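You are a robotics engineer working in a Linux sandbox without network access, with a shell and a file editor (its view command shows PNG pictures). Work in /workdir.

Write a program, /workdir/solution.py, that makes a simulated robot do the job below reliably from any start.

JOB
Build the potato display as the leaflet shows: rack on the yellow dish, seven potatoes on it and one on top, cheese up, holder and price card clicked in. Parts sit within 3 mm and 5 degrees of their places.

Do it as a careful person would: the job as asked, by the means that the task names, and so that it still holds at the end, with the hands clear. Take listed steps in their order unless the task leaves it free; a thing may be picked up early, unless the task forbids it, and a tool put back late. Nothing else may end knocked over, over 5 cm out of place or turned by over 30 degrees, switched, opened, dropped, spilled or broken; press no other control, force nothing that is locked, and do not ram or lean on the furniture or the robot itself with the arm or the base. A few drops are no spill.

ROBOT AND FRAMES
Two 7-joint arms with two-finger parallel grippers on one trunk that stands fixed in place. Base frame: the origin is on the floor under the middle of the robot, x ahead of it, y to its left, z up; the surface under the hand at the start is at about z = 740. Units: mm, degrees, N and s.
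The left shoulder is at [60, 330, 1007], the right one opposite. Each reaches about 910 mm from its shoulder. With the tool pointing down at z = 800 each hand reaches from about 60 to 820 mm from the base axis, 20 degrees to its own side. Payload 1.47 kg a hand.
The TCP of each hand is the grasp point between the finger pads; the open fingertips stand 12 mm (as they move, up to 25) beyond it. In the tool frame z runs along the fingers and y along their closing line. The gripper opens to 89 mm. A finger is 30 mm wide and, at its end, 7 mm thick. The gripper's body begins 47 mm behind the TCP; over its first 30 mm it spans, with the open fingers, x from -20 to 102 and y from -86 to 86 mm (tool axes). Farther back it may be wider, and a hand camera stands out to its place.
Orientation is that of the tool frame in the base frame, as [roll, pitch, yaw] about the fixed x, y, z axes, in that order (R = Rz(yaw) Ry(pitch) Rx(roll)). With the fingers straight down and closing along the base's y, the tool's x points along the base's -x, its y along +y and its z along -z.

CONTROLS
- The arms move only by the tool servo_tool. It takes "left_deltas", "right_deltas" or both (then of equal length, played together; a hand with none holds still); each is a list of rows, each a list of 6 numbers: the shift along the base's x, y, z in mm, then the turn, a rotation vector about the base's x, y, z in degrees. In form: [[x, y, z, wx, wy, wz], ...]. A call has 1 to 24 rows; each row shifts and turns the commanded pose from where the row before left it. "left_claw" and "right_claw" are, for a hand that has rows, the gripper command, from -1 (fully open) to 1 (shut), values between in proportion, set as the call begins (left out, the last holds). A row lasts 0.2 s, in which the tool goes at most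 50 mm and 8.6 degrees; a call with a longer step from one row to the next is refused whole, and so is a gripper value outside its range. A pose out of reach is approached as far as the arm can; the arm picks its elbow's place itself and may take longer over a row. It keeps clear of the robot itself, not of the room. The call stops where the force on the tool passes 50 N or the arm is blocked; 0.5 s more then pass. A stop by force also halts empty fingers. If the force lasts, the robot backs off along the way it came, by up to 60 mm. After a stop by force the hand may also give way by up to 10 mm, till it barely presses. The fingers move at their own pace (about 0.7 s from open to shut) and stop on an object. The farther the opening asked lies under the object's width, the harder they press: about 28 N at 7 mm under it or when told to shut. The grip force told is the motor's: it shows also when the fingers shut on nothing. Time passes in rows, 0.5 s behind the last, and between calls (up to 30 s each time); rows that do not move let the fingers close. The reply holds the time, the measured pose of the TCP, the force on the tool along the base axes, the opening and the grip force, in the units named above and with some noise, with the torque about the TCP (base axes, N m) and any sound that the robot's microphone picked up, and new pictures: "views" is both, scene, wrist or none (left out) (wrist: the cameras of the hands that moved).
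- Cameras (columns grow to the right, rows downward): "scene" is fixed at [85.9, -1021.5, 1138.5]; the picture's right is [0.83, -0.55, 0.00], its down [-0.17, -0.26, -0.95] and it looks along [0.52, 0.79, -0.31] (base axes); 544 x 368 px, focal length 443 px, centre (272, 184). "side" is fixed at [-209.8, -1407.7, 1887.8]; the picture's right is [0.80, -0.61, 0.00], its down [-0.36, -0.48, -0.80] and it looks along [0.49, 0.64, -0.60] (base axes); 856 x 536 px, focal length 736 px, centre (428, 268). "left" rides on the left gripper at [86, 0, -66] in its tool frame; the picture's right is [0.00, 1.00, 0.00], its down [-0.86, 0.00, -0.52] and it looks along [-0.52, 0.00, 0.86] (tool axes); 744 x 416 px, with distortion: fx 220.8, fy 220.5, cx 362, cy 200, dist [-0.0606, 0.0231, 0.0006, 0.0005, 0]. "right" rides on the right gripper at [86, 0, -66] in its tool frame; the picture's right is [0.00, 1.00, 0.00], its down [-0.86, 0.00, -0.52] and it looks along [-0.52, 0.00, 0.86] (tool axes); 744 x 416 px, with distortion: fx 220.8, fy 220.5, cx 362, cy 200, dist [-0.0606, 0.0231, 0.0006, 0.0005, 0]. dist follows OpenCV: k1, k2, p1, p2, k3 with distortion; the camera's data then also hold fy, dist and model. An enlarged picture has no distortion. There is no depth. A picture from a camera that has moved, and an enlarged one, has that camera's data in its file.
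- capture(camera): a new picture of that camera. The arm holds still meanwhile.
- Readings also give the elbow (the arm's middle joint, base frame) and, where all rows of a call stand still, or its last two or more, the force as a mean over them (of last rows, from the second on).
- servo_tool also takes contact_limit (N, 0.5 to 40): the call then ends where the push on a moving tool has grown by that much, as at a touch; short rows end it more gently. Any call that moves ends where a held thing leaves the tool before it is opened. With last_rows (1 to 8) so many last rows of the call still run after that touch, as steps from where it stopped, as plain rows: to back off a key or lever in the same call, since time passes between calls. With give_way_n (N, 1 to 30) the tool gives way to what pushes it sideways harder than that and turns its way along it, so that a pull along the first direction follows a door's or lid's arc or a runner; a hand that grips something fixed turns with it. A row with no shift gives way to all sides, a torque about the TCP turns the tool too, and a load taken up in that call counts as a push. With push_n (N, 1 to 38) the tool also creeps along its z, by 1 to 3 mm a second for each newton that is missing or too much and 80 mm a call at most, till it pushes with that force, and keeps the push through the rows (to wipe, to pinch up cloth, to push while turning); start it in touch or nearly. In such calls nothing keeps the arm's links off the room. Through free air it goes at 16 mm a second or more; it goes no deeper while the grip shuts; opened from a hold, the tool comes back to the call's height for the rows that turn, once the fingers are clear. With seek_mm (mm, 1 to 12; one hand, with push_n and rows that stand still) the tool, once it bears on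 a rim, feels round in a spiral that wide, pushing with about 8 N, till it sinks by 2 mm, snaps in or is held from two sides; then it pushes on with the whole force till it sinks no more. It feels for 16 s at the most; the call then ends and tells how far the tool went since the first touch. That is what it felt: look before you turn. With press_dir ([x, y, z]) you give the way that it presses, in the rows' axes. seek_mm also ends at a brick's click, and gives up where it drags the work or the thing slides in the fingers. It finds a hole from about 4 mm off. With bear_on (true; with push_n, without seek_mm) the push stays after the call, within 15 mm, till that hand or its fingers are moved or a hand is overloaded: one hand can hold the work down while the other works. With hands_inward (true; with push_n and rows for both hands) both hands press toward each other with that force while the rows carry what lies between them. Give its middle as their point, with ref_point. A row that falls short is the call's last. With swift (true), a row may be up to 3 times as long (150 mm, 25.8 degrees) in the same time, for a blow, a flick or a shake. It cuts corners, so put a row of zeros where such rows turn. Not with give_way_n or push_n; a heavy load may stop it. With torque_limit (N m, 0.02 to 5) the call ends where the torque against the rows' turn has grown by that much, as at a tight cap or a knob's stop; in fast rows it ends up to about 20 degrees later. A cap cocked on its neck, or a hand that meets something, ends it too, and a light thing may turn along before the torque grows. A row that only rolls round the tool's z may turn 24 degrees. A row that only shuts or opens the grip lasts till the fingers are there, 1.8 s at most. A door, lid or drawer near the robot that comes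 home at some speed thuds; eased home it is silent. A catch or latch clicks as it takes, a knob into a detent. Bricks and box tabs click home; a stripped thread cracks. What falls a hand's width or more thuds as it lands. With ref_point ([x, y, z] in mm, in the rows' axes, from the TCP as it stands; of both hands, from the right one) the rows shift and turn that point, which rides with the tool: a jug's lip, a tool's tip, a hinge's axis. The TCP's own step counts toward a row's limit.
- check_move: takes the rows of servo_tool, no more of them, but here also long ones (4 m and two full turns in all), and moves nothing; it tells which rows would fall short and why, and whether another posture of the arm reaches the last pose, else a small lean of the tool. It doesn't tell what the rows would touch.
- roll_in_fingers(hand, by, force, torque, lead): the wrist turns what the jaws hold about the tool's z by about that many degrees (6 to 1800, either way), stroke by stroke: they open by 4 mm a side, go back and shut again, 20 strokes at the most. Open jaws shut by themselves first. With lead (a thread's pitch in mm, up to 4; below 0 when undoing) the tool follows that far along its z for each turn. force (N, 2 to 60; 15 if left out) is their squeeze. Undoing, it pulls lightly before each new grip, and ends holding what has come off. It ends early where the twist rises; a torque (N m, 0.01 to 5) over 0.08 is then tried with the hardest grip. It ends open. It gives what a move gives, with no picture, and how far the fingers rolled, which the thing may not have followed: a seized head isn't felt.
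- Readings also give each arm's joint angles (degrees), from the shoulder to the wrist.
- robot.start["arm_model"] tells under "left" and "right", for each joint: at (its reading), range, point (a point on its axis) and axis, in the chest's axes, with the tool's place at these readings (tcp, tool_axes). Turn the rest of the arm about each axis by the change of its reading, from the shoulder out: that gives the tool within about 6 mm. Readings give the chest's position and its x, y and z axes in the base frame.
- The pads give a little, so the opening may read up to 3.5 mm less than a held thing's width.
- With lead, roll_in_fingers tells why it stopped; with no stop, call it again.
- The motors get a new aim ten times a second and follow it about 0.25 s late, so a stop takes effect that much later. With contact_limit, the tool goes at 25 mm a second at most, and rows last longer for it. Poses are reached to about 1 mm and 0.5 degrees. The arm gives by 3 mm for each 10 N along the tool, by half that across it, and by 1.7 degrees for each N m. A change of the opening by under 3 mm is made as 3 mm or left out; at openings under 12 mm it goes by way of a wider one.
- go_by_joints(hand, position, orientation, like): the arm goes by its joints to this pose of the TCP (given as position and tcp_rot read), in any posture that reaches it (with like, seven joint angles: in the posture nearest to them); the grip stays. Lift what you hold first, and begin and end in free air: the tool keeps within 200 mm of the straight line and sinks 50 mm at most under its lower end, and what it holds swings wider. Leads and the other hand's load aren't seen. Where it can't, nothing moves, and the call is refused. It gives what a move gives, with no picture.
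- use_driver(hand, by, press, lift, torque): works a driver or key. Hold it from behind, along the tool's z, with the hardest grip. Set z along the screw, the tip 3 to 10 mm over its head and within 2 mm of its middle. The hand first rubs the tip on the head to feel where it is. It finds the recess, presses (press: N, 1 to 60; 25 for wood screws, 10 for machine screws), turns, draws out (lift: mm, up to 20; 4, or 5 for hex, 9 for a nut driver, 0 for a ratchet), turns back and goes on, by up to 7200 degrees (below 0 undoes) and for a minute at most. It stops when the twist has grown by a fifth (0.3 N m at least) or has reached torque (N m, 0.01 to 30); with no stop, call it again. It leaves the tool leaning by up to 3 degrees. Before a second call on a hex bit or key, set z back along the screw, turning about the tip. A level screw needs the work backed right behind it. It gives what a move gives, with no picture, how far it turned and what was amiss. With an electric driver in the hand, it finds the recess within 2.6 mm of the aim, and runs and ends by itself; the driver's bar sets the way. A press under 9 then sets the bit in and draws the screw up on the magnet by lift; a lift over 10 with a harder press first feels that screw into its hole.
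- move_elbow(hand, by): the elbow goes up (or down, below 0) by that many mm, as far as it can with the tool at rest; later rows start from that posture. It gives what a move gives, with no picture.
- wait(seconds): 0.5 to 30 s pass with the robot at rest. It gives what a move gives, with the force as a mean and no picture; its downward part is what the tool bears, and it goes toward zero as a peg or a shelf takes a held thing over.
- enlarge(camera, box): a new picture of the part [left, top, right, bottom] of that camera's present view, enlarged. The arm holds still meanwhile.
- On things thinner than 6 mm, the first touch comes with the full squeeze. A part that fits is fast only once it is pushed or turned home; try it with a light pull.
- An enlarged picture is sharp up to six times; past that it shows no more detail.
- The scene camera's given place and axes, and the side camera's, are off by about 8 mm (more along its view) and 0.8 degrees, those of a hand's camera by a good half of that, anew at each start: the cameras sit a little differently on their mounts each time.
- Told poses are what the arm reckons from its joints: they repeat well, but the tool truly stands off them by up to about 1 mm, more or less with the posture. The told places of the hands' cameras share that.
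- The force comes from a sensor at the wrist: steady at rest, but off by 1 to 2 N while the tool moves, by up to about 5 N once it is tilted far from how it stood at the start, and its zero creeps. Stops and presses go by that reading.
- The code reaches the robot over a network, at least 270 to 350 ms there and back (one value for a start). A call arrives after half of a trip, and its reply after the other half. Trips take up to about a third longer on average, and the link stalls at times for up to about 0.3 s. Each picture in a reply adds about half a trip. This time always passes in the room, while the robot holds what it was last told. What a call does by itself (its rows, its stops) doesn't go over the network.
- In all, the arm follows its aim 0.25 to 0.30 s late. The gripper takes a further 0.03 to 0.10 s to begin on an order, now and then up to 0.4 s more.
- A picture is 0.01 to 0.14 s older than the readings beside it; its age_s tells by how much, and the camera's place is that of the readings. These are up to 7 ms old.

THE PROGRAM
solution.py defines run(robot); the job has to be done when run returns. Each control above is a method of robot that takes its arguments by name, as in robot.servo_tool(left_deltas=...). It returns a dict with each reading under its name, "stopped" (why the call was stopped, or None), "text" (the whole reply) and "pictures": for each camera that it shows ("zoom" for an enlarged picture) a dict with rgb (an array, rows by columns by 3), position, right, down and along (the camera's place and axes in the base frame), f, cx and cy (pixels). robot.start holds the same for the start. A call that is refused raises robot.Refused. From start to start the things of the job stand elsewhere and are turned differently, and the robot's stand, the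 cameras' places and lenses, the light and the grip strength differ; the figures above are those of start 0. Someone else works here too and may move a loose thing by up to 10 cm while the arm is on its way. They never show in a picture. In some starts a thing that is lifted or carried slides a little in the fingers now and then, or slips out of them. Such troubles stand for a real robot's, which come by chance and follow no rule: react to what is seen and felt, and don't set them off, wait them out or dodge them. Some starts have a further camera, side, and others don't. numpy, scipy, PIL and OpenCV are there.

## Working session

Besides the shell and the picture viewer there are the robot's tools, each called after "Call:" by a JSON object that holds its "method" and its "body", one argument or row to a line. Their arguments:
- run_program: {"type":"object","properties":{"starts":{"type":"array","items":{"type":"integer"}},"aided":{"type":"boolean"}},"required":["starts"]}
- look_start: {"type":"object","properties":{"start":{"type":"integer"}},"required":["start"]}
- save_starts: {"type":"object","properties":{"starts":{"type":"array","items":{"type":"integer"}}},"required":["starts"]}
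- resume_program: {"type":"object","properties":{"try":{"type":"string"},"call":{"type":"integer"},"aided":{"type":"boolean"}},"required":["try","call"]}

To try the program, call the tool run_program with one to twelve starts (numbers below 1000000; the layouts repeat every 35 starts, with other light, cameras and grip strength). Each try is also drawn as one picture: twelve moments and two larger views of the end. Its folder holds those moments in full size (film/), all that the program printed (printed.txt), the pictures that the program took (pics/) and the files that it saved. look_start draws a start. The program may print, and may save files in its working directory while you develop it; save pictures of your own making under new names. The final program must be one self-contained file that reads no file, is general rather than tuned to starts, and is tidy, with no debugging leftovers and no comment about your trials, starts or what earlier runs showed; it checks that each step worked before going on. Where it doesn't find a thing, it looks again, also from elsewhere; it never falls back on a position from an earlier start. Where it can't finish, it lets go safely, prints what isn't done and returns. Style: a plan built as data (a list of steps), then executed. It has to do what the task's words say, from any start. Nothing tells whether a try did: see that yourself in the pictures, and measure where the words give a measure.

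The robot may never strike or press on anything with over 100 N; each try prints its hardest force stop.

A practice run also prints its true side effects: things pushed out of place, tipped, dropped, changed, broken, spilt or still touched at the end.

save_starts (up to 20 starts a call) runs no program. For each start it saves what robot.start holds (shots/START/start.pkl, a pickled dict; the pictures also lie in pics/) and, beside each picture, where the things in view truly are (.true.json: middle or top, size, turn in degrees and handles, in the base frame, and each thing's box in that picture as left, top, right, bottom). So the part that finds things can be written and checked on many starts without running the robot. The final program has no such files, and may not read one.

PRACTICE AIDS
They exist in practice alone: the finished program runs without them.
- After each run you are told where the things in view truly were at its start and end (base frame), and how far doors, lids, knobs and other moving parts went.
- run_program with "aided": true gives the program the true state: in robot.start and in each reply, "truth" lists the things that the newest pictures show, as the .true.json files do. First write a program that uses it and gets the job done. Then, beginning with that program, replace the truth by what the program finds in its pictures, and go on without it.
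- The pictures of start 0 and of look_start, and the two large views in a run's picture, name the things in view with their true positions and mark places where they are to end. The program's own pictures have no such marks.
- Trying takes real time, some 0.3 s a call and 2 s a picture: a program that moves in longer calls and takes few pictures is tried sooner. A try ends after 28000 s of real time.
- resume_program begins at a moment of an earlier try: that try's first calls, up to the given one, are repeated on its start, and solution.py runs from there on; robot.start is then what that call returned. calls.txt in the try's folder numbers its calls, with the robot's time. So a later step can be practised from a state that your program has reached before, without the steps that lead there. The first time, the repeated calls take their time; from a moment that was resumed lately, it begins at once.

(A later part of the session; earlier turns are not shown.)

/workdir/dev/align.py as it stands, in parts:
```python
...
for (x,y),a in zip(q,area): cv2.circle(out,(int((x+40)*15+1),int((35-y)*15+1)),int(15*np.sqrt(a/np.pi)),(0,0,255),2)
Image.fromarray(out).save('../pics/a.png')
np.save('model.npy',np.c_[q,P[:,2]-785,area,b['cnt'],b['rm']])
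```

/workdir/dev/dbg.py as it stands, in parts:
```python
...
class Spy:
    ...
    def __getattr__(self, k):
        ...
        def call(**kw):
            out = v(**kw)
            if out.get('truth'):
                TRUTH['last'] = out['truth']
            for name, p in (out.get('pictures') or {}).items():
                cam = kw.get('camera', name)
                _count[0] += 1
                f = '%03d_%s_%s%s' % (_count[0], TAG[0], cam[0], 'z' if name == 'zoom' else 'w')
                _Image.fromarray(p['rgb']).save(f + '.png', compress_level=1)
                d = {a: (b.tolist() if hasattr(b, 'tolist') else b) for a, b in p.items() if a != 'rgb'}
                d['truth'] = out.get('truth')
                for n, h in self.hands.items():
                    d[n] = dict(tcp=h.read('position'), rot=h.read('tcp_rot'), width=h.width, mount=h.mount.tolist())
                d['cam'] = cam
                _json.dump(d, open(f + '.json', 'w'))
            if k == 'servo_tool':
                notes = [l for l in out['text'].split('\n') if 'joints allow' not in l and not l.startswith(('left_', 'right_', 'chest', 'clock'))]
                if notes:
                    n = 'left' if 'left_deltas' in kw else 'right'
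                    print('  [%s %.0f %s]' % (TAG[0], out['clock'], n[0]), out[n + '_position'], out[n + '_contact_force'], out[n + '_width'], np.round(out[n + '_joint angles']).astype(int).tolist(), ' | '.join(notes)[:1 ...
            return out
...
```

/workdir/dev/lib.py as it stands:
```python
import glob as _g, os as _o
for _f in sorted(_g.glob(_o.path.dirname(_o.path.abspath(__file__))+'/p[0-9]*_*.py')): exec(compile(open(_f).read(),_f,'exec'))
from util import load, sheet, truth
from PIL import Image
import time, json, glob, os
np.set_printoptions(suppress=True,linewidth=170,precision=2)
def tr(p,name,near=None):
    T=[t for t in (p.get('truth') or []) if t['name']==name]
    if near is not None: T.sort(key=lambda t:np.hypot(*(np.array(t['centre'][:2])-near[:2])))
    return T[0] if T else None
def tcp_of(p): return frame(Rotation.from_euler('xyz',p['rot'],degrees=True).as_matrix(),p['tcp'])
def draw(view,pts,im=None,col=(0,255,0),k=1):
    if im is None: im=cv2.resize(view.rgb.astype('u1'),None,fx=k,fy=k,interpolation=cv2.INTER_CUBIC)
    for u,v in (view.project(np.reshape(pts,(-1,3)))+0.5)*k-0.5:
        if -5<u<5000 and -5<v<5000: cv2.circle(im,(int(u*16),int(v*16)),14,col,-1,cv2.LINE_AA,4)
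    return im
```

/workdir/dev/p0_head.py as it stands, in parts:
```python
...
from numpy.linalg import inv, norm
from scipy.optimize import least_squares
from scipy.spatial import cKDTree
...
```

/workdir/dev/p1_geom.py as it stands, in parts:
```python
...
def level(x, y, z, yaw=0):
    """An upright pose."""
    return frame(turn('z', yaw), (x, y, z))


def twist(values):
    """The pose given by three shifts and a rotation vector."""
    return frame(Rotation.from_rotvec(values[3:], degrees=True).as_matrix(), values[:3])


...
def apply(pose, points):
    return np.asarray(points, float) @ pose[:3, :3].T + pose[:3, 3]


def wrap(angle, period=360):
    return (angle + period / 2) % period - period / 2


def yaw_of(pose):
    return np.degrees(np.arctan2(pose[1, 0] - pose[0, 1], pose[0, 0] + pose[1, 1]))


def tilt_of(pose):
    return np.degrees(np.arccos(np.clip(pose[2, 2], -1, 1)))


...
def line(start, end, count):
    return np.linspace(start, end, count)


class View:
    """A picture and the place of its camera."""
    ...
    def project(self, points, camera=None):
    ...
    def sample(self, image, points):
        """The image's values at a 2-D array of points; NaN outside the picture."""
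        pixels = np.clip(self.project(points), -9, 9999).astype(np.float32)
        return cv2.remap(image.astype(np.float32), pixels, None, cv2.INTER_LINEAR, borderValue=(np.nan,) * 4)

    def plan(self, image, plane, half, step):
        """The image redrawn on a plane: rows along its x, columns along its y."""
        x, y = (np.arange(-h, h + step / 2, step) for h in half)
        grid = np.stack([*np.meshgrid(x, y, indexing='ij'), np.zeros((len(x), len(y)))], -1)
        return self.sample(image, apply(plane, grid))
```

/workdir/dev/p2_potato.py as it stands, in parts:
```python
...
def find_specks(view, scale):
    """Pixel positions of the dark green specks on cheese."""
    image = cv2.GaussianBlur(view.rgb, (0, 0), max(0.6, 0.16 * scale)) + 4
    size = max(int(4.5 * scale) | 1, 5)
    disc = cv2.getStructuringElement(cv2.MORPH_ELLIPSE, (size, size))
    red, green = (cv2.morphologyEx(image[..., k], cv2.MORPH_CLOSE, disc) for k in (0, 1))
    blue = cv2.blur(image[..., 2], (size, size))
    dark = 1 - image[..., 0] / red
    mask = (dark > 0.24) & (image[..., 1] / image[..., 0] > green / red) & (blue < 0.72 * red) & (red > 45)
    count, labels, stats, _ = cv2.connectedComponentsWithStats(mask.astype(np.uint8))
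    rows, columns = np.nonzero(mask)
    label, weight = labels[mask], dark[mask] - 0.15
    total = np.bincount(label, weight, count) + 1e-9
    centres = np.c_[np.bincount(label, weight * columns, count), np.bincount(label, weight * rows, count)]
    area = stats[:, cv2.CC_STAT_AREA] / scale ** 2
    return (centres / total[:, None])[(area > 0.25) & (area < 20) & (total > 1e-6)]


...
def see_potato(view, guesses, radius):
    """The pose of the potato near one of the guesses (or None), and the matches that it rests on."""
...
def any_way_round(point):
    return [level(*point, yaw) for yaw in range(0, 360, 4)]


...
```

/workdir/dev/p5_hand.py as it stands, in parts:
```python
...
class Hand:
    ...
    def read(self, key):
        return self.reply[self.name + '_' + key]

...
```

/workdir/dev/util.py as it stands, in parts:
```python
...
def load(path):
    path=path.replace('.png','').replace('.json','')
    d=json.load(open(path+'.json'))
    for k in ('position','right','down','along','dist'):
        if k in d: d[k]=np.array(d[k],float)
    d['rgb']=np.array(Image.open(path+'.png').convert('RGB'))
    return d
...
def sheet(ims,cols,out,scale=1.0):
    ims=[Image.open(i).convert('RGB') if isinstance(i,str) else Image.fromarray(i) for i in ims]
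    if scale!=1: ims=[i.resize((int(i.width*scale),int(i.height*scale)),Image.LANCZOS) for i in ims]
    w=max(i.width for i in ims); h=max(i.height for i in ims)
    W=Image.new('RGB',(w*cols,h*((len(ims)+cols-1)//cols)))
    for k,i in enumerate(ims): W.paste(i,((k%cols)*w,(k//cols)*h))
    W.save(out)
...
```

View /workdir/pics/a.png

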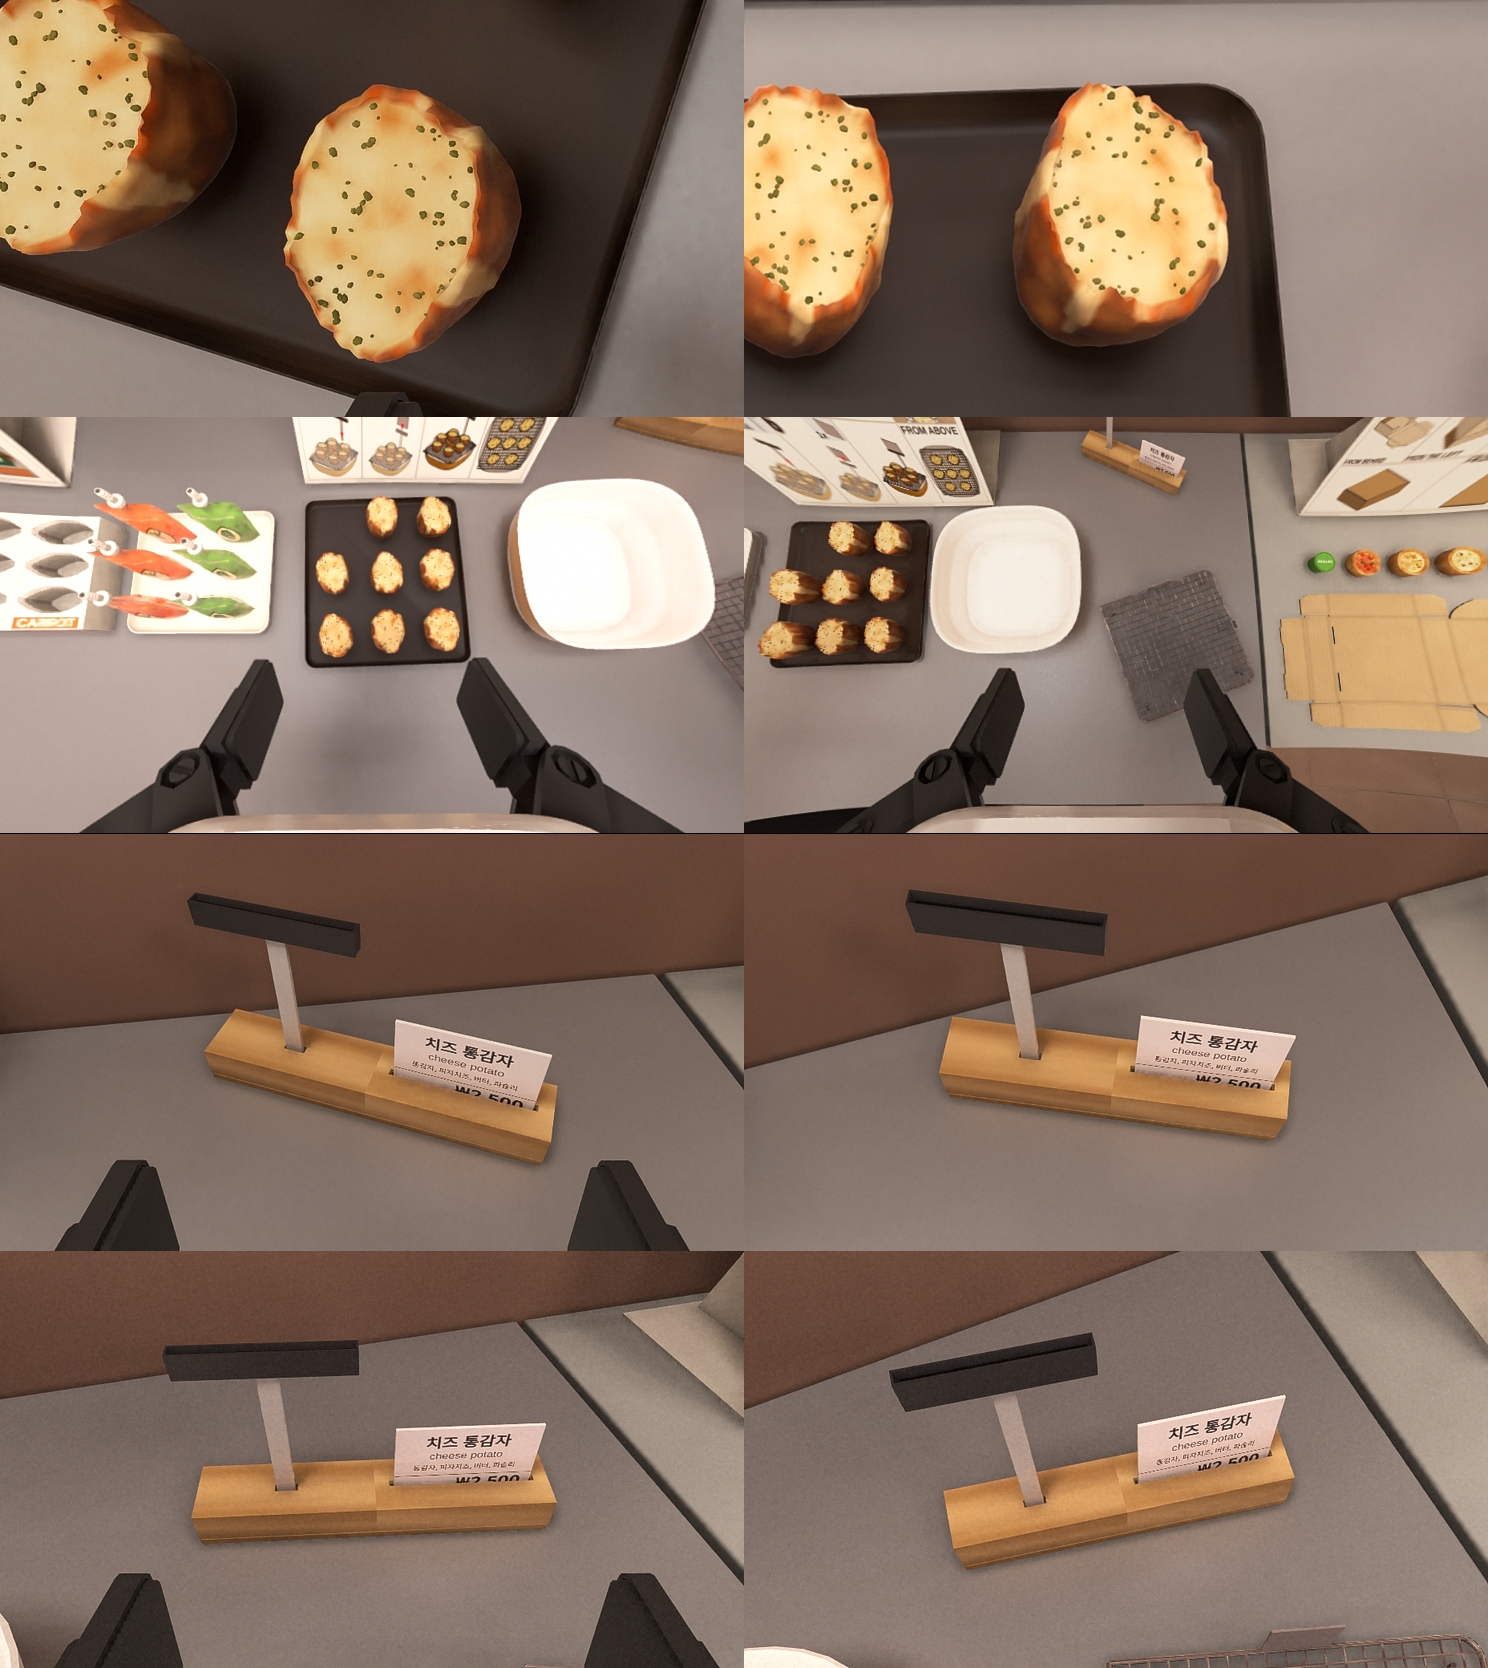

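```bash
cd /workdir/dev && sed -i 's|(image\[..., 1\] / image\[..., 0\] > green / red)|(image[..., 1] / image[..., 0] > 0.9 * green / red)|' p2_potato.py && cat >> lib.py <<'EOF'
def lv(f):
    p=load(f); return p,View(p,np.array(p[p['cam']]['mount']) if 'cam' in p else np.eye(4))
def show(P): return 'None' if P is None else '(%.1f %.1f %.1f yaw %.1f tilt %.1f)' % (*P[:3, 3], yaw_of(P), tilt_of(P))
def brief(t): return None if t is None else (t['centre'], t['yaw'], t['tilt'])
def pics(run,n): return sorted(glob.glob(f'../runs/{run}/*{n}*.json'))
_M={}
def mount9(s):
    """rough mount for run 009 from potato pictures and the truth"""
    if s not in _M:
        S=[]
        for f in pics(f'009_start{s}','pot?_[ad]'):
            p=load(f); v=View(p); T=tcp_of(p); t=tr(p,'cheese potato',T[:3,3])
            if t is None or np.hypot(*(np.array(t['centre'][:2])-T[:2,3]))>8: continue
            c=np.array(t['centre'])+[0,0,21]; P,pts,seen=see_potato(v,any_way_round(c),30)
            if P is not None: S.append((v,apply(level(*c,t['yaw'])@level(0.6,1.4,0),pts),seen))
        r=least_squares(lambda x:np.r_[np.concatenate([(v.project(X,v.told@twist(x))-u).ravel()/4 for v,X,u in S]),x[3:]*8],np.zeros(6))
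        _M[s]=twist(r.x)
    return _M[s]
def l9(s,n):
    p=load(f'../runs/009_start{s}/{n}'); return p,View(p,mount9(s))
EOF
cat > p3_edges.py <<'EOF'


# ---------------------------------------------------------------- fitting outlines to pictures

def outline(segments, spacing):
    """Points along straight segments, each with the direction of its segment."""
    rows = []
    for start, end in np.array(segments, float):
        count = max(1, round(norm(end - start) / spacing))
        rows += [[*(start + (end - start) * (k + 0.5) / count), *(end - start) / norm(end - start)] for k in range(count)]
    return np.array(rows)


def loop(corners):
    return list(zip(corners, np.roll(corners, -1, 0)))


def wire_response(profiles):
    """High where a profile crosses something thin, be it lighter or darker than its ground."""
    ground = np.median(profiles, 1, keepdims=True)
    return gaussian_filter1d(norm(profiles - ground, axis=-1), 2.5, axis=1)


def edge_response(profiles):
    """High where a profile's colour changes."""
    return norm(gaussian_filter1d(profiles, 1.5, axis=1, order=1), axis=-1) * 4


def rim_response(profiles):
    """High where a profile leaves something white."""
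    return -gaussian_filter1d(profiles[..., 2], 1.5, axis=1, order=1) * 4


def trace(view, pose, model, response, reach):
    """Looks across each point of a model for its line; returns those that are found, with pixel and normal."""
    points, along = apply(pose, model[:, :3]), model[:, 3:6] @ pose[:3, :3].T
    across = np.cross(points - view.pose[:3, 3], along)
    across /= norm(across, axis=1, keepdims=True)
    step = max(0.25, reach / 16)
    offsets = np.arange(-16, 17) * step
    strip = points[:, None] + offsets[:, None] * across[:, None]
    profiles = np.mean([view.sample(view.rgb, strip + slide * along[:, None]) for slide in (-2, -1, 0, 1, 2)], 0)
    inside = np.isfinite(profiles).all((1, 2))
    strength = response(np.nan_to_num(profiles))
    best = (strength * np.exp(-0.5 * (offsets / reach) ** 2))[:, 1:-1].argmax(1) + 1
    before, peak, after = (strength[np.arange(len(best)), best + k] for k in (-1, 0, 1))
    offset = offsets[best] + step * np.clip((before - after) / np.minimum(2 * (before + after - 2 * peak), -1e-6), -1, 1)
    found = inside & (peak > 5) & (np.abs(offset) < 1.1 * reach)
    pixels = view.project(points + offset[:, None] * across)
    tangent = view.project(points + offset[:, None] * across + along) - pixels
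    normal = tangent[:, ::-1] * (1, -1) / (norm(tangent, axis=1, keepdims=True) + 1e-9)
    size = np.abs(((view.project(points + across) - view.project(points)) * normal).sum(1)) + 1e-9
    return model[found, :3], pixels[found], (normal / size[:, None])[found], inside.sum()


def fit_outline(looks, pose, response, reaches, free=(0, 1, 5), hold=0.05):
    """Fits a pose to looks, each a view and the model seen in it; returns it with the share of the model that agrees."""
    free, share = list(free), 0
    for reach in reaches:
        traces = [(view, *trace(view, pose, model, response, reach)) for view, model in looks]

        def moved(change):
            values = np.zeros(6)
            values[free] = change
            return pose @ twist(values)

        def misfit(change):
            trial = moved(change)
            return np.concatenate([((view.project(apply(trial, points)) - pixels) * normal).sum(1)
                                   for view, points, pixels, normal, _ in traces] + [change * hold])

        fit = least_squares(misfit, np.zeros(len(free)), loss='cauchy', f_scale=reach / 4, max_nfev=12)
        pose = moved(fit.x)
        share = (np.abs(fit.fun[:-len(free)]) < 0.7).sum() / max(20, sum(t[-1] for t in traces))
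    return pose, share


def peaks(score, count, gap):
    """The highest cells of a map, no two closer than the gap."""
    score, found = np.nan_to_num(score, nan=-np.inf), []
    rows, columns = np.indices(score.shape)
    for _ in range(count):
        row, column = np.unravel_index(score.argmax(), score.shape)
        found.append((score[row, column], row, column))
        score[np.hypot(rows - row, columns - column) < gap] = -np.inf
    return found


def stand_out(image, inner, outer):
    """How far an image's mean under one stencil exceeds its mean under another, for each place."""
    known = np.isfinite(image).astype(np.float32)
    means = []
    for stencil in (inner, outer):
        stencil = stencil.astype(np.float32) / stencil.sum()
        total, cover = (cv2.filter2D(layer, -1, stencil, borderType=cv2.BORDER_CONSTANT)
                        for layer in (np.nan_to_num(image), known))
        means.append(np.where(cover > 0.5, total / np.maximum(cover, 0.5), np.nan))
    return means[0] - means[1]


def stencil_axes(radius, step, yaw=0):
    x, y = np.mgrid[-(radius // step):radius // step + 1, -(radius // step):radius // step + 1] * step
    cos, sin = np.cos(np.radians(yaw)), np.sin(np.radians(yaw))
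    return x * cos + y * sin, y * cos - x * sin


def table_map(view, image, height, step):
    """An image redrawn on a level plane over the work table."""
    return view.plan(image, level(*TABLE_MIDDLE, height), TABLE_HALF, step)


def table_point(row, column, step):
    return np.array(TABLE_MIDDLE) - TABLE_HALF + step * np.array([row, column])
EOF
cat >> p0_head.py <<'EOF'
TABLE_MIDDLE, TABLE_HALF = (600, -200), (420, 660)
EOF
sed -i 's/^from scipy.optimize/from scipy.ndimage import gaussian_filter1d\nfrom scipy.optimize/' p0_head.py
cat > t_geo.py <<'EOF'
from lib import *
# dish shape and rack geometry from calibrated views
for s in (2,7,15):
    L=[lv(f) for f in pics(f'010_start{s}','dish')]
    t=tr(L[0][0],'square yellow dish')
    def dish(a,n,z):
        th=np.radians(np.arange(0,360,3.)); r=a/(np.abs(np.cos(th))**n+np.abs(np.sin(th))**n)**(1/n)
        return outline(loop(np.c_[r*np.cos(th),r*np.sin(th),z+0*th]),50)
    P=level(*t['centre'][:2],811,t['yaw']); q=[134,3.6,0]
    for reach in (8,4,2,2):
        m=dish(*q); T=[]
        for p,v in L:
            pts,pix,nrm,n=trace(v,P,m,rim_response,reach); idx=cKDTree(m[:,:3]).query(pts)[1]; T.append((v,idx,pix,nrm))
        def f(x):
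            mm=dish(*x[3:]); Q=P@level(x[0],x[1],0,x[2])
            return np.concatenate([((v.project(apply(Q,mm[idx,:3]))-pix)*nrm).sum(1) for v,idx,pix,nrm in T])
        r=least_squares(f,[0,0,0,*q],loss='cauchy',f_scale=reach/4); P=P@level(r.x[0],r.x[1],0,r.x[2]); q=r.x[3:]
    print(s,'dish',show(P),brief(t),q,'med',np.median(np.abs(r.fun)).round(2),len(r.fun))
    n0=len(T[0][1]); ang=(T[0][1]*3+1.5)%90; ang=np.minimum(ang,90-ang); print([round(float(np.median(r.fun[:n0][np.abs(ang-a)<1])),2) for a in np.arange(1.5,45,3)])
    L=[lv(f) for f in pics(f'010_start{s}','rack')]
    t=tr(L[0][0],'potato rack')
    def rack(px,py,zx,zy):
        g=np.arange(18)-8.5; c=np.arange(17)-8
        return np.array([(a*px,b*py,zy,0,1,0) for a in g for b in c]+[(b*px,a*py,zx,1,0,0) for a in g for b in c])
    P=level(*t['centre'][:2],760,t['yaw']); q=[12.21,12.21,0,0]
    for reach in (4,3,2,2):
        m=rack(*q); T=[]
        for p,v in L:
            pts,pix,nrm,n=trace(v,P,m,wire_response,reach); idx=cKDTree(m[:,:3]).query(pts)[1]; T.append((v,idx,pix,nrm))
        def f(x):
            mm=rack(*x[3:]); Q=P@level(x[0],x[1],0,x[2])
            return np.concatenate([((v.project(apply(Q,mm[idx,:3]))-pix)*nrm).sum(1) for v,idx,pix,nrm in T])
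        r=least_squares(f,[0,0,0,*q],loss='cauchy',f_scale=reach/4); P=P@level(r.x[0],r.x[1],0,r.x[2]); q=r.x[3:]
    print(s,'rack',show(P),brief(t),q.round(3).tolist(),'med',np.median(np.abs(r.fun)).round(2),len(r.fun))
EOF
python t_geo.py
```

```text
Traceback (most recent call last):
  File "/workdir/dev/t_geo.py", line 4, in <module>
    L=[lv(f) for f in pics(f'010_start{s}','dish')]
       ~~^^^
  File "/workdir/dev/lib.py", line 18, in lv
    p=load(f); return p,View(p,np.array(p[p['cam']]['mount']) if 'cam' in p else np.eye(4))
  File "/workdir/dev/util.py", line 8, in load
    if k in d: d[k]=np.array(d[k],float)
                    ~~~~~~~~^^^^^^^^^^^^
TypeError: float() argument must be a string or a real number, not 'dict'
```

```bash
cd /workdir/dev && sed -i "s/d\[n\] = dict(tcp/d['h_' + n] = dict(tcp/" dbg.py && python - <<'EOF'
import json,glob,numpy as np
for f in glob.glob('../runs/010_start*/0*.json'):
    d=json.load(open(f))
    if isinstance(d['right'],dict):
        d['h_right']=d['right']; d['h_left']=d.pop('left'); d['right']=np.cross(d['down'],d['along']).tolist(); json.dump(d,open(f,'w'))
EOF
sed -i "s/p\[p\['cam'\]\]/p['h_'+p['cam']]/" lib.py && python t_geo.py
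```

```text
2 dish (683.8 -232.3 811.0 yaw -93.4 tilt 0.0) ([684.0, -232.0, 776.0], -93.0, 0) [134.94   3.19  -0.1 ] med 0.05 221
[0.03, -0.02, 0.01, 0.0, -0.04, 0.04, -0.04, 0.05, -0.08, 0.09, -0.06, 0.06, -0.07, 0.03, -0.03]
2 rack (586.0 -555.1 760.0 yaw 159.4 tilt 0.0) ([586.0, -555.0, 765.0], 159.0, 0) [12.29, 12.393, -1.111, 2.246] med 0.17 1185
7 dish (625.9 -148.1 811.0 yaw -88.5 tilt 0.0) ([626.0, -149.0, 776.0], -88.0, 0) [134.88   3.19   1.04] med 0.08 231
[-0.05, -0.03, -0.06, -0.05, -0.1, -0.01, -0.09, -0.02, -0.15, -0.02, -0.13, 0.02, -0.12, -0.01, -0.06]
7 rack (485.2 -443.6 760.0 yaw -175.4 tilt 0.0) ([486.0, -444.0, 765.0], -175.0, 0) [12.295, 12.375, -0.28, 2.825] med 0.18 1189
15 dish (623.1 -202.7 811.0 yaw -88.0 tilt 0.0) ([623.0, -203.0, 776.0], -88.0, 0) [135.48   3.19  -0.55] med 0.09 235
[-0.03, -0.07, -0.05, -0.12, -0.12, -0.05, -0.11, -0.02, -0.16, -0.03, -0.17, -0.04, -0.09, -0.0, -0.07]
15 rack (503.6 -521.2 760.0 yaw -160.3 tilt 0.0) ([504.0, -522.0, 765.0], -160.0, 0) [12.393, 12.381, -0.669, -0.145] med 0.17 1193
```

```bash
cd /workdir/dev && cat > p4_rack.py <<'EOF'


# ---------------------------------------------------------------- seeing the dish and the rack

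def dish_model():
    angle = np.radians(np.arange(0, 360, 3.0))
    radius = DISH_HALF / (np.abs(np.cos(angle)) ** 3.2 + np.abs(np.sin(angle)) ** 3.2) ** (1 / 3.2)
    return outline(loop(np.c_[radius * np.cos(angle), radius * np.sin(angle), 0 * angle]), 50)


def rack_model():
    """The middle of each piece of wire between two crossings, the frame's straight parts included."""
    wires, cells = (np.arange(20) - 9.5) * PITCH, (np.arange(19) - 9) * PITCH
    pieces = [(a, b) for a in wires for b in cells if abs(a) + abs(b) < 17.4 * PITCH]
    return np.array([(a, b, 0.8 * (abs(a) < 110), 0, 1, 0) for a, b in pieces]
                    + [(b, a, -0.8 * (abs(a) < 110), 1, 0, 0) for a, b in pieces])


DISH, RACK = dish_model(), rack_model()


def spot_dish(view):
    """Rough places of large white things in a wide picture, likeliest first."""
    radius = np.hypot(*stencil_axes(200, 8))
    score = stand_out(table_map(view, view.rgb[..., 2], RIM_Z, 8), radius < 125, (radius > 160) & (radius < 200))
    return [table_point(row, column, 8) for value, row, column in peaks(score, 3, 20) if value > 20]


def see_dish(view, point):
    """The pose of the dish's rim near a point, turned the way that faces the robot, or None."""
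    blue = cv2.GaussianBlur(view.rgb[..., 2], (0, 0), 1.5 * view.scale((*point, RIM_Z)))
    guesses = [level(point[0] + x, point[1] + y, RIM_Z, yaw)
               for x in range(-24, 25, 8) for y in range(-24, 25, 8) for yaw in range(-135, -45, 10)]
    inside, outside = (view.sample(blue, np.array([apply(guess, DISH[:, :3] * part) for guess in guesses]))
                       for part in (0.97, 1.03))
    pose = guesses[np.nansum(np.clip(inside - outside, -40, 40), 1).argmax()]
    pose, share = fit_outline([(view, DISH)], pose, rim_response, (10, 5, 2, 2))
    return level(*pose[:3, 3], wrap(yaw_of(pose), 90) - 90) if share > 0.6 else None


def wiriness(view, point):
    """High on thin grey things; nothing on or beside black and coloured things."""
    scale = view.scale(point)
    image = cv2.GaussianBlur(view.rgb, (0, 0), max(0.6, 0.45 * scale))
    ground = cv2.medianBlur(np.clip(image, 0, 255).astype(np.uint8), max(5, int(7 * scale) | 1)).astype(np.float32)
    detail = cv2.GaussianBlur(norm(image - ground, axis=-1), (0, 0), max(0.5, 0.5 * scale))
    plain = (ground.max(-1) > 45) & (ground.min(-1) > 0.55 * ground.max(-1))
    return np.tanh(detail / (6 + 0.06 * ground.mean(-1))) * cv2.erode(plain.astype(np.uint8), np.ones((5, 5)))


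def spot_rack(view):
    """Rough poses of wiry squares on the table, likeliest first."""
    wires = table_map(view, wiriness(view, (*TABLE_MIDDLE, RACK_Z)), RACK_Z, 2)
    wires = cv2.blur(wires, (3, 3))[::3, ::3]
    scores = []
    for yaw in range(0, 90, 6):
        side = np.abs(stencil_axes(204, 6, yaw)).max(0)
        scores.append(np.nan_to_num(stand_out(wires, side < 118, (side > 126) & (side < 146)), nan=-1))
    return [level(*table_point(row, column, 6), RACK_Z, 6 * np.argmax(scores, 0)[row, column])
            for value, row, column in peaks(np.max(scores, 0), 3, 25) if value > 0.05]


def search_grid(view, wires, guesses):
    """The guess that puts most wire on wires and least between them."""
    model = RACK[::3]
    gaps = model[:, :3] + PITCH / 2 * model[:, [4, 3, 5]] * np.sign(model[:, :3])
    on, off = (view.sample(wires, np.array([apply(guess, points) for guess in guesses])) for points in (model[:, :3], gaps))
    return guesses[np.nansum(on - off, 1).argmax()]


def nearby(pose, **ranges):
    """Poses round one, in steps along or about its own axes x, y, z, roll, pitch and yaw."""
    steps = [np.arange(-span, span + 1e-6, step) for span, step in
             (ranges.get(axis, (0, 1)) for axis in ('x', 'y', 'z', 'roll', 'pitch', 'yaw'))]
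    return [pose @ twist(values) for values in itertools.product(*steps)]


def see_rack(view, guesses, free=range(6)):
    """The pose of the rack near one of the guesses, or None."""
    wires = wiriness(view, guesses[0][:3, 3])
    pose = search_grid(view, wires, guesses)
    pose = fit_outline([(view, RACK)], pose, wire_response, (4, 3), free)[0]
    fits = [pose @ level(x * PITCH, y * PITCH, 0) for x in (0, -1, 1) for y in (0, -1, 1)]
    on = np.nan_to_num(view.sample(wires, np.array([apply(fit, RACK[:, :3]) for fit in fits])) - 0.2)
    pose, share = fit_outline([(view, RACK)], fits[on.sum(1).argmax()], wire_response, (3, 2), free)
    return pose if share > 0.4 else None


def rack_way_round(view, pose):
    """Of the rack's four quarter turns the one that has the socket and the sharp corner where they are seen."""
    wires = wiriness(view, pose[:3, 3])
    grey = cv2.GaussianBlur(view.rgb.mean(-1), (0, 0), 0.7)
    corner = np.r_[line((-117.5, -117.5, 0), (-117.5, -112, 0), 5), line((-117.5, -117.5, 0), (-112, -117.5, 0), 5)]
    mouth = SOCKET + line((-4, 0, -2), (4, 0, -2), 5)
    lips = np.r_[mouth + (0, 4.3, 2), mouth + (0, -4.3, 2)]
    tabs = np.r_[line((117.5, -20, 30), (117.5, 20, 30), 9), line((-117.5, -20, 30), (-117.5, 20, 30), 9)]
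    turns = [pose @ level(0, 0, 0, yaw) for yaw in (0, 90, 180, 270)]

    def mean(image, points):
        values = view.sample(image, np.array([apply(turned, points) for turned in turns]))
        return np.nan_to_num(values, nan=float(np.median(image))).mean(1)

    cues = np.array([mean(wires, corner), 1.5 * (1 - mean(grey, mouth) / mean(grey, lips)), 0.5 * mean(wires, tabs)])
    score = cues.sum(0)
    DEBUG['cues'] = cues
    return turns[score.argmax()] if score.max() - np.sort(score)[-2] > 0.25 else None


def see_lying_rack(view, guess):
    pose = see_rack(view, nearby(guess, x=(18, 2), y=(18, 2), yaw=(6, 1.5)), free=(0, 1, 5))
    return None if pose is None else rack_way_round(view, pose)
EOF
cat >> p0_head.py <<'EOF'
DISH_HALF, RIM_Z = 135, 811
PITCH, RACK_Z = 235 / 19, 760
SOCKET = np.array([0, 108.4, 25])
DEBUG = {}
EOF
sed -i '1s/^/import itertools\n\n/' p0_head.py
cat > t_rack.py <<'EOF'
from lib import *
sets=[(s,l9(s,'survey'),l9(s,'dish_z'),l9(s,'rack_z')) for s in range(1,13)]
for s in (2,7,15):
    r=f'010_start{s}'; d=lv(pics(r,'dish')[0]); p=load(pics(r,'survey')[0]); sets.append((s,(p,View(p,np.array(d[0]['h_right']['mount']))),d,lv(pics(r,'rack')[0])))
for s,(p,v),(pd,vd),(pr,vr) in sets:
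    t0=time.time()
    c=spot_dish(v); t=tr(pd,'square yellow dish'); D=see_dish(vd,c[0])
    o='%2d dish %d %s %s %.1f'%(s,len(c),(c[0]-t['centre'][:2]).round(),(D[:2,3]-t['centre'][:2]).round(1),wrap(yaw_of(D)-t['yaw'],90))
    t1=time.time()
    c=spot_rack(v); t=tr(pr,'potato rack'); o+=' | rack %d %s %.0f'%(len(c),(c[0][:2,3]-t['centre'][:2]).round(),wrap(yaw_of(c[0])-t['yaw'],90))
    t2=time.time()
    K=see_lying_rack(vr,c[0])
    if K is None: o+=' NONE'
    else: o+=' %s %.1f'%((K[:2,3]-t['centre'][:2]).round(1),wrap(yaw_of(K)-t['yaw']))
    cu=DEBUG['cues']; k=cu.sum(0).argmax()
    print(o,(cu[:,k]-np.delete(cu,k,1).max(1)).round(2),'%.2f'%(np.diff(np.sort(cu.sum(0)))[-1]),'t %.1f %.1f %.1f'%(t1-t0,t2-t1,time.time()-t2))
EOF
python t_rack.py
```

```text
 1 dish 3 [15.  0.] [-0.1  0.4] -0.1 | rack 3 [2. 1.] 1 [ 0.6 -0.7] 0.2 [0.7  0.77 0.  ] 1.68 t 0.0 0.2 0.3
 2 dish 3 [ 8. -4.] [-2.3  0.3] -0.9 | rack 3 [-4.  7.] 3 [-1.4 -0.1] 0.5 [ 0.65 -0.16  0.  ] 0.84 t 0.0 0.1 0.3
 3 dish 3 [17.  4.] [1.3 0.6] -0.1 | rack 3 [ 0. -1.] -2 [0.7 0.8] -0.5 [ 0.78 -0.18  0.  ] 0.65 t 0.0 0.1 0.3
 4 dish 3 [ 7. 11.] [-1.   0.8] -0.3 | rack 3 [413. 706.] -45 NONE [ 0.78 -0.18  0.  ] 0.65 t 0.0 0.1 0.2
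 5 dish 3 [13.  2.] [-1.2  1.3] 0.2 | rack 3 [3. 1.] -2 [-0.5  0.6] 0.0 [0.42 0.46 0.  ] 1.19 t 0.0 0.1 0.3
 6 dish 3 [ 9. 11.] [-0.  -0.5] -0.0 | rack 3 [2. 5.] 1 [ 0.5 -0.2] 0.4 [0.63 0.26 0.  ] 1.01 t 0.0 0.1 0.3Traceback (most recent call last):
  File "/workdir/dev/t_rack.py", line 8, in <module>
    o='%2d dish %d %s %s %.1f'%(s,len(c),(c[0]-t['centre'][:2]).round(),(D[:2,3]-t['centre'][:2]).round(1),wrap(yaw_of(D)-t['yaw'],90))
                                                                         ~^^^^^^
TypeError: 'NoneType' object is not subscriptable
```

```bash
cd /workdir/dev && cat > t2.py <<'EOF'
from lib import *
ims=[]
p,v=l9(7,'dish_z'); ims.append(v.rgb.astype('u1'))
p,v=l9(7,'survey'); print(spot_dish(v),brief(tr(p,'square yellow dish')),mount9(7)); ims.append((wiriness(v,(600,-200,760))*255).astype('u1')[...,None].repeat(3,2))
for s in (2,3,1,6):
    p,v=l9(s,'rack_z'); t=tr(p,'potato rack'); K=see_lying_rack(v,level(*t['centre'][:2],760,t['yaw']))
    sock=outline(loop([(-9,-5.3,0),(9,-5.3,0),(9,5.3,0),(-9,5.3,0)]),2)[:,:3]+SOCKET
    im=draw(v,apply(K,np.r_[sock,RACK[:,:3],line((117.5,-20,30),(117.5,20,30),9)]),k=6); u,w=((v.project(apply(K,SOCKET)))*6).astype(int)
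    ims.append(im[max(0,w-208):w+208,max(0,u-372):u+372])
sheet(ims,2,'../pics/a.png')
EOF
python t2.py
```

```text
[array([ 636, -140]), array([836, 116]), array([356,  20])] ([626.0, -149.0, 776.0], -88.0, 0) [[  1.    -0.     0.    -6.76]
 [  0.     1.    -0.    -0.03]
 [ -0.     0.     1.   -15.81]
 [  0.     0.     0.     1.  ]]
```

View /workdir/pics/a.png

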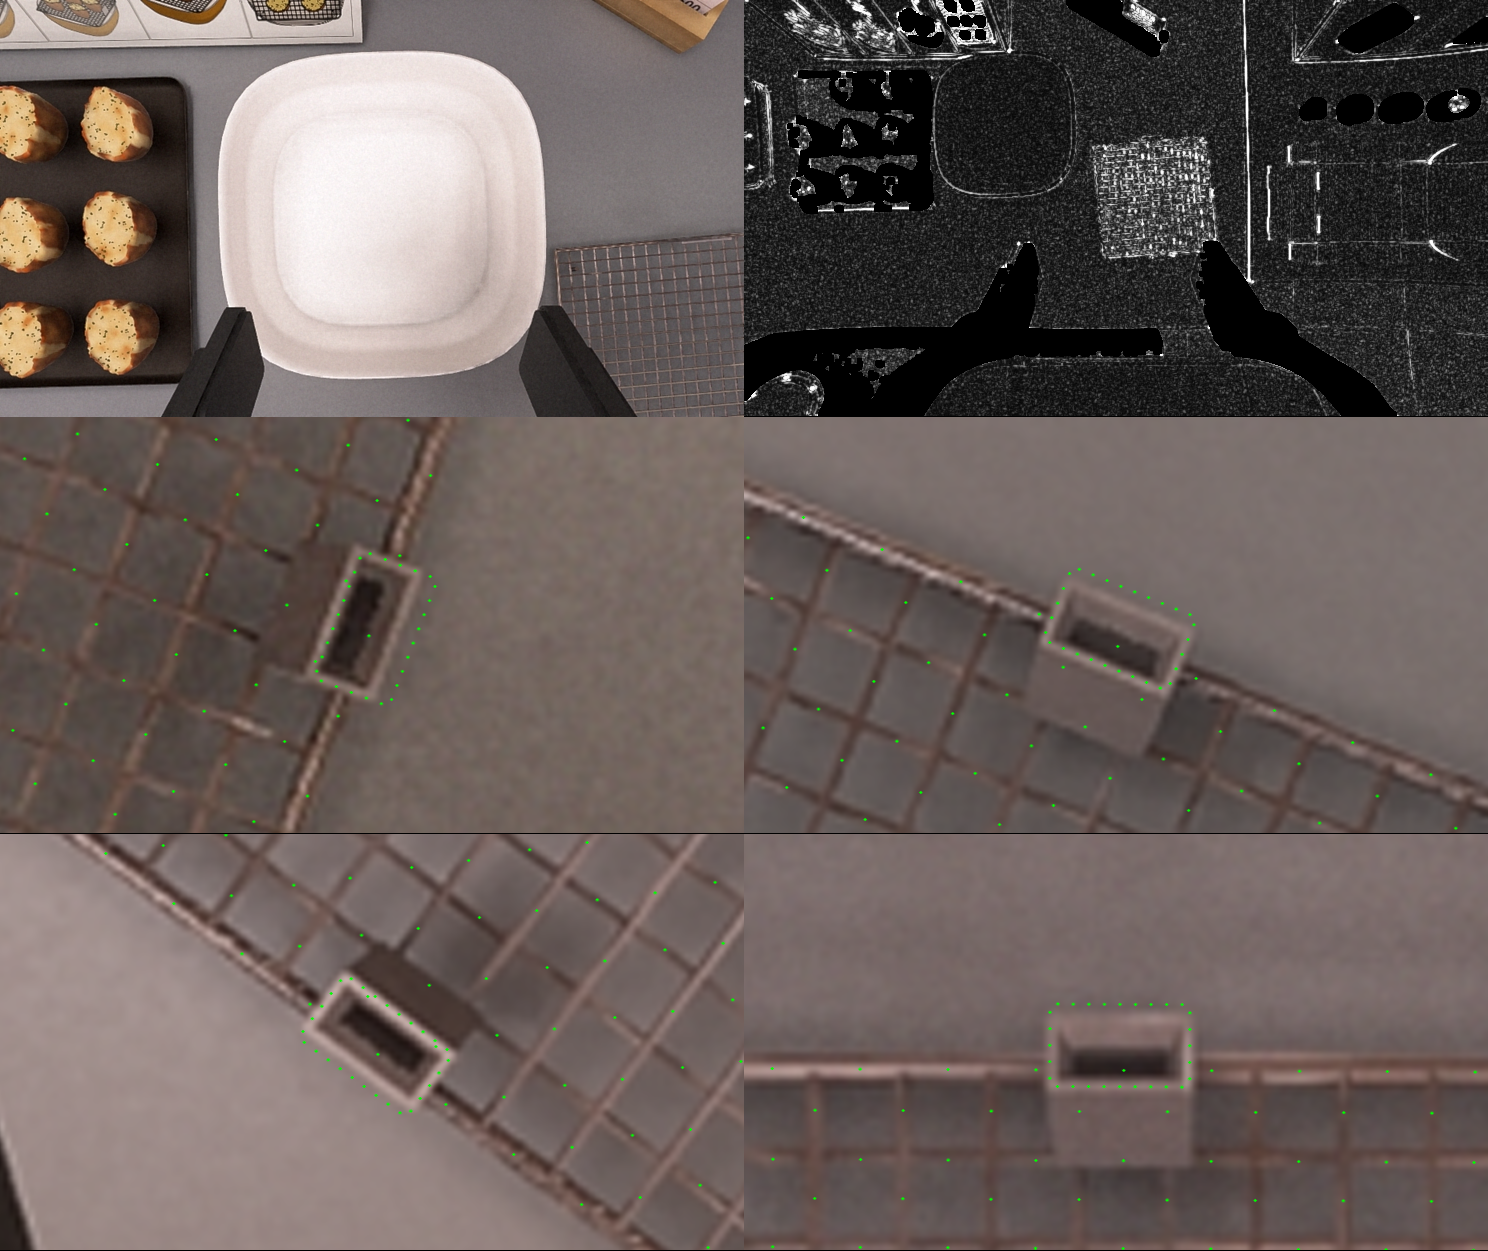

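```bash
cd /workdir/dev && python - <<'EOF'
import re
s=open('p4_rack.py').read()
s=s.replace("""    pose, share = fit_outline([(view, DISH)], pose, rim_response, (10, 5, 2, 2))
""","""    pose, share = fit_outline([(view, DISH)], pose, rim_response, (10, 5, 2, 2), free=(0, 1, 2, 5))
""")
s=s.replace("if share > 0.6 else None","if share > 0.6 and abs(pose[2, 3] - RIM_Z) < 6 else None")
s=s.replace("""    wires = cv2.blur(wires, (3, 3))[::3, ::3]
""","""    grey = cv2.blur(table_map(view, view.rgb.mean(-1), RACK_Z, 2), (5, 5))
    wires = cv2.blur(wires * ~(grey > 1.25 * np.nanmedian(grey)), (3, 3))[::3, ::3]
""")
s=s.replace("""    mouth = SOCKET + line((-4, 0, -2), (4, 0, -2), 5)
    lips = np.r_[mouth + (0, 4.3, 2), mouth + (0, -4.3, 2)]
""","""    mouth = SOCKET + line((-4, 0, -2), (4, 0, -2), 5)
    lips = np.r_[mouth + (0, 4.3, 2), mouth + (0, -4.3, 2)]
    darkest, lightest = cv2.erode(grey, np.ones((3, 3))), cv2.dilate(grey, np.ones((3, 3)))
""")
s=s.replace("""    tabs = np.r_[line((117.5, -20, 30), (117.5, 20, 30), 9), line((-117.5, -20, 30), (-117.5, 20, 30), 9)]
""","")
s=s.replace("np.array([mean(wires, corner), 1.5 * (1 - mean(grey, mouth) / mean(grey, lips)), 0.5 * mean(wires, tabs)])","np.array([mean(wires, corner), 1.5 * (1 - mean(darkest, mouth) / mean(lightest, lips))])")
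open('p4_rack.py','w').write(s)
EOF
sed -i 's/SOCKET = np.array(\[0, 108.4, 25\])/SOCKET = np.array([0, 108, 24])/' p0_head.py; python t_rack.py
```

```text
 1 dish 3 [15.  0.] [-0.1  0.4] -0.1 | rack 3 [2. 1.] 1 [ 0.6 -0.7] 0.2 [0.7  0.85] 1.57 t 0.0 0.2 0.3
 2 dish 3 [ 8. -4.] [-2.2  0.4] -0.4 | rack 3 [-4.  7.] 3 [-1.4 -0.1] 0.5 [0.65 0.4 ] 1.10 t 0.0 0.2 0.3
 3 dish 3 [17.  4.] [1.3 0.6] -0.1 | rack 3 [ 0. -1.] -2 [0.7 0.8] -0.5 [0.78 0.31] 1.14 t 0.0 0.2 0.3
 4 dish 3 [ 7. 11.] [-1.   0.8] -0.3 | rack 3 [-1. -2.] -3 [-0.9 -0.6] -0.3 [0.51 0.64] 1.15 t 0.0 0.2 0.3
 5 dish 3 [13.  2.] [-1.2  1.3] 0.2 | rack 3 [3. 1.] -2 [-0.5  0.6] 0.0 [0.42 0.74] 1.19 t 0.0 0.2 0.3
 6 dish 3 [ 9. 11.] [-0.  -0.5] 0.0 | rack 3 [2. 5.] 1 [ 0.5 -0.2] 0.4 [0.63 0.64] 1.31 t 0.0 0.2 0.3
 7 dish 3 [10.  9.] [-0.1 -0.7] -0.3 | rack 3 [ 0. -2.] 1 [-0.5 -1. ] -0.2 [0.71 0.49] 1.35 t 0.0 0.2 0.3
 8 dish 3 [6. 8.] [-2.3  1.7] 0.2 | rack 3 [-3.  6.] 2 NONE [-0.15  0.28] 0.15 t 0.0 0.2 0.3
 9 dish 3 [9. 0.] [-1.3  0.7] 0.1 | rack 3 [-6.  0.] -3 [-0.5  1.3] 0.2 [0.16 0.45] 0.61 t 0.0 0.2 0.3
10 dish 3 [16.  3.] [0.2 0.2] 0.1 | rack 3 [1. 4.] 3 [ 0.3 -0. ] -0.1 [0.49 0.84] 1.48 t 0.0 0.2 0.3
11 dish 3 [17. -2.] [ 0.1 -0.1] 0.1 | rack 3 [3. 0.] 2 [0.1 0.8] -0.3 [0.69 0.6 ] 1.35 t 0.0 0.2 0.3
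12 dish 3 [23. -3.] [-0.5  2.5] 0.6 | rack 3 [-1. 11.] 0 [-1.  2.] 0.4 [0.58 0.45] 1.19 t 0.0 0.2 0.3
 2 dish 3 [ 8. -4.] [-0.2 -0.3] -0.4 | rack 3 [2. 1.] 3 [ 0.1 -0.2] 0.4 [0.65 0.46] 1.11 t 0.0 0.2 0.3
 7 dish 3 [2. 9.] [-0.   0.9] -0.5 | rack 3 [ 0. -2.] 1 [-0.6  0.5] -0.4 [0.8  0.55] 1.50 t 0.0 0.2 0.3
15 dish 3 [ 5. 15.] [0.1 0.2] 0.0 | rack 3 [0. 4.] -2 [-0.5  0.8] -0.3 [0.83 0.33] 1.22 t 0.0 0.2 0.3
```

```bash
cd /workdir/dev && cat > t_rack2.py <<'EOF'
from lib import *
def err(K,t):
    if K is None: return 'NONE'
    return '%s %.1f t%.1f/%d'%((K[:3,3]-t['centre']+[0,0,5]).round(1),wrap(yaw_of(K)-t['yaw']),tilt_of(K),t['tilt'])
rng=np.random.default_rng(0)
for s in range(1,13):
    if s==6: continue
    o='%2d'%s
    p,v=l9(s,'rack_on'); t=tr(p,'potato rack'); D=see_dish(v,tr(p,'square yellow dish')['centre'][:2])
    K0=K=see_rack(v,nearby(D@level(0,0,4),x=(10,2),y=(10,2),yaw=(6,1.5))); o+=' on '+err(K,t)+' rel '+show(inv(D)@K)
    for n in ('rack_up','rack_over'):
        p,v=l9(s,n); t=tr(p,'potato rack'); G=level(*t['centre'],t['yaw'])@level(0,0,-5)@twist([0,*rng.uniform(-6,6,2),rng.uniform(-5,5),0,0])
        t0=time.time(); K=see_rack(v,nearby(G,y=(10,2),z=(8,2),roll=(8,1))); o+=' | '+err(K,t)
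    p,v=l9(s,'pot1_d' if s in(2,) else 'pot0_d'); K=see_rack(v,nearby(K0,x=(4,2),y=(4,2)),free=(0,1,2,5)); o+=' | '+('NONE' if K is None else show(inv(K0)@K))
    print(o)
EOF
python t_rack2.py
```

```text
 1 on [0.5 0.  0.8] -0.1 t0.5/0 rel (-0.8 1.6 3.9 yaw -0.0 tilt 0.5) | [0.6 1.2 1.4] 0.0 t0.9/1 | [ 0.7 -0.3  1.1] -0.2 t0.9/1 | (11.3 12.5 -0.9 yaw 0.1 tilt 0.0)
 2 on [-0.4 -0.4 -1.2] 0.0 t0.4/0 rel (-0.6 2.7 4.0 yaw 0.4 tilt 0.4) | [ 3.3 12.   0.4] 0.3 t1.1/1 | [ 0.2 -1.3  0.1] 0.0 t1.3/1 | (12.4 13.4 1.9 yaw -0.2 tilt 0.0)
 3 on [1.  0.4 0.3] -0.5 t0.3/0 rel (-2.0 0.1 3.9 yaw -0.4 tilt 0.3) | [ 0.9 -0.7 -0.3] -0.3 t1.3/1 | [ 0.5  0.1 -0.2] -0.4 t1.0/1 | (11.1 12.0 0.1 yaw 0.0 tilt 0.0)
 4 on [-0.4  0.1 -1.1] -0.3 t0.6/0 rel (-1.3 0.7 4.2 yaw 0.0 tilt 0.6) | [ 0.9  0.  -1.4] -0.3 t1.7/1 | [ 1.  -0.2 -1.3] -0.3 t1.0/1 | (12.9 13.3 0.2 yaw -0.2 tilt 0.0)
 5 on [-0.1  0.5 -0.1] 0.6 t0.2/0 rel (-0.4 0.1 3.9 yaw 0.3 tilt 0.2) | [-5.  10.3 -1.5] 0.1 t1.4/1 | [-1.3 -1.4 -0.4] 0.3 t1.1/1 | (12.9 11.5 0.9 yaw -0.1 tilt 0.0)
 7 on [-0.3 -0.6  2. ] -0.0 t0.7/0 rel (-0.2 -0.2 4.0 yaw 0.2 tilt 0.7) | [-0.2 -0.1  1. ] 0.7 t1.6/1 | [-0.1 -0.2  1. ] 0.3 t1.2/1 | (10.5 12.2 -1.6 yaw 0.1 tilt 0.0)
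 8 on [-0.6  0.9 -0.8] 0.3 t0.6/0 rel (0.8 0.5 4.4 yaw 0.2 tilt 0.6) | [-0.6 -1.2  1.2] 0.1 t1.0/1 | [-0.5 -1.9  0.6] 0.1 t0.9/1 | (14.1 12.7 1.9 yaw -0.3 tilt 0.0)
 9 on [-0.8  0.7  0.3] -0.2 t0.3/0 rel (-0.1 1.7 4.3 yaw -0.3 tilt 0.3) | [ 0.6 -0.2  0.5] -0.1 t1.2/1 | [0.2 0.2 0.8] -0.1 t0.9/1 | (11.7 13.1 0.6 yaw -0.0 tilt 0.0)
10 on [-0.3 -0.3  3.1] -0.0 t0.5/0 rel (0.1 4.2 4.0 yaw -0.0 tilt 0.5) | [-0.5  1.7  3.2] 0.1 t1.3/1 | [-0.4 -0.5  2.8] 0.0 t1.1/1 | (10.1 11.6 -0.1 yaw 0.1 tilt 0.0)
11 on [ 0.3  0.5 -1.4] 0.3 t0.4/0 rel (0.6 0.4 4.0 yaw 0.2 tilt 0.4) | [-0.8 -0.9 -0.8] 0.2 t1.1/1 | [-13.6  -1.1  -1.6] 0.5 t1.1/1 | (12.9 11.9 0.1 yaw 0.1 tilt 0.0)
12 on [-0.4  1.6  2.5] 0.4 t0.6/0 rel (1.0 -0.3 4.0 yaw -0.1 tilt 0.6) | [-0.3 -2.   4.5] 0.0 t0.5/1 | [ 0.4 -1.2  4.1] 0.1 t0.1/1 | (11.2 10.2 1.5 yaw 0.1 tilt 0.0)
```

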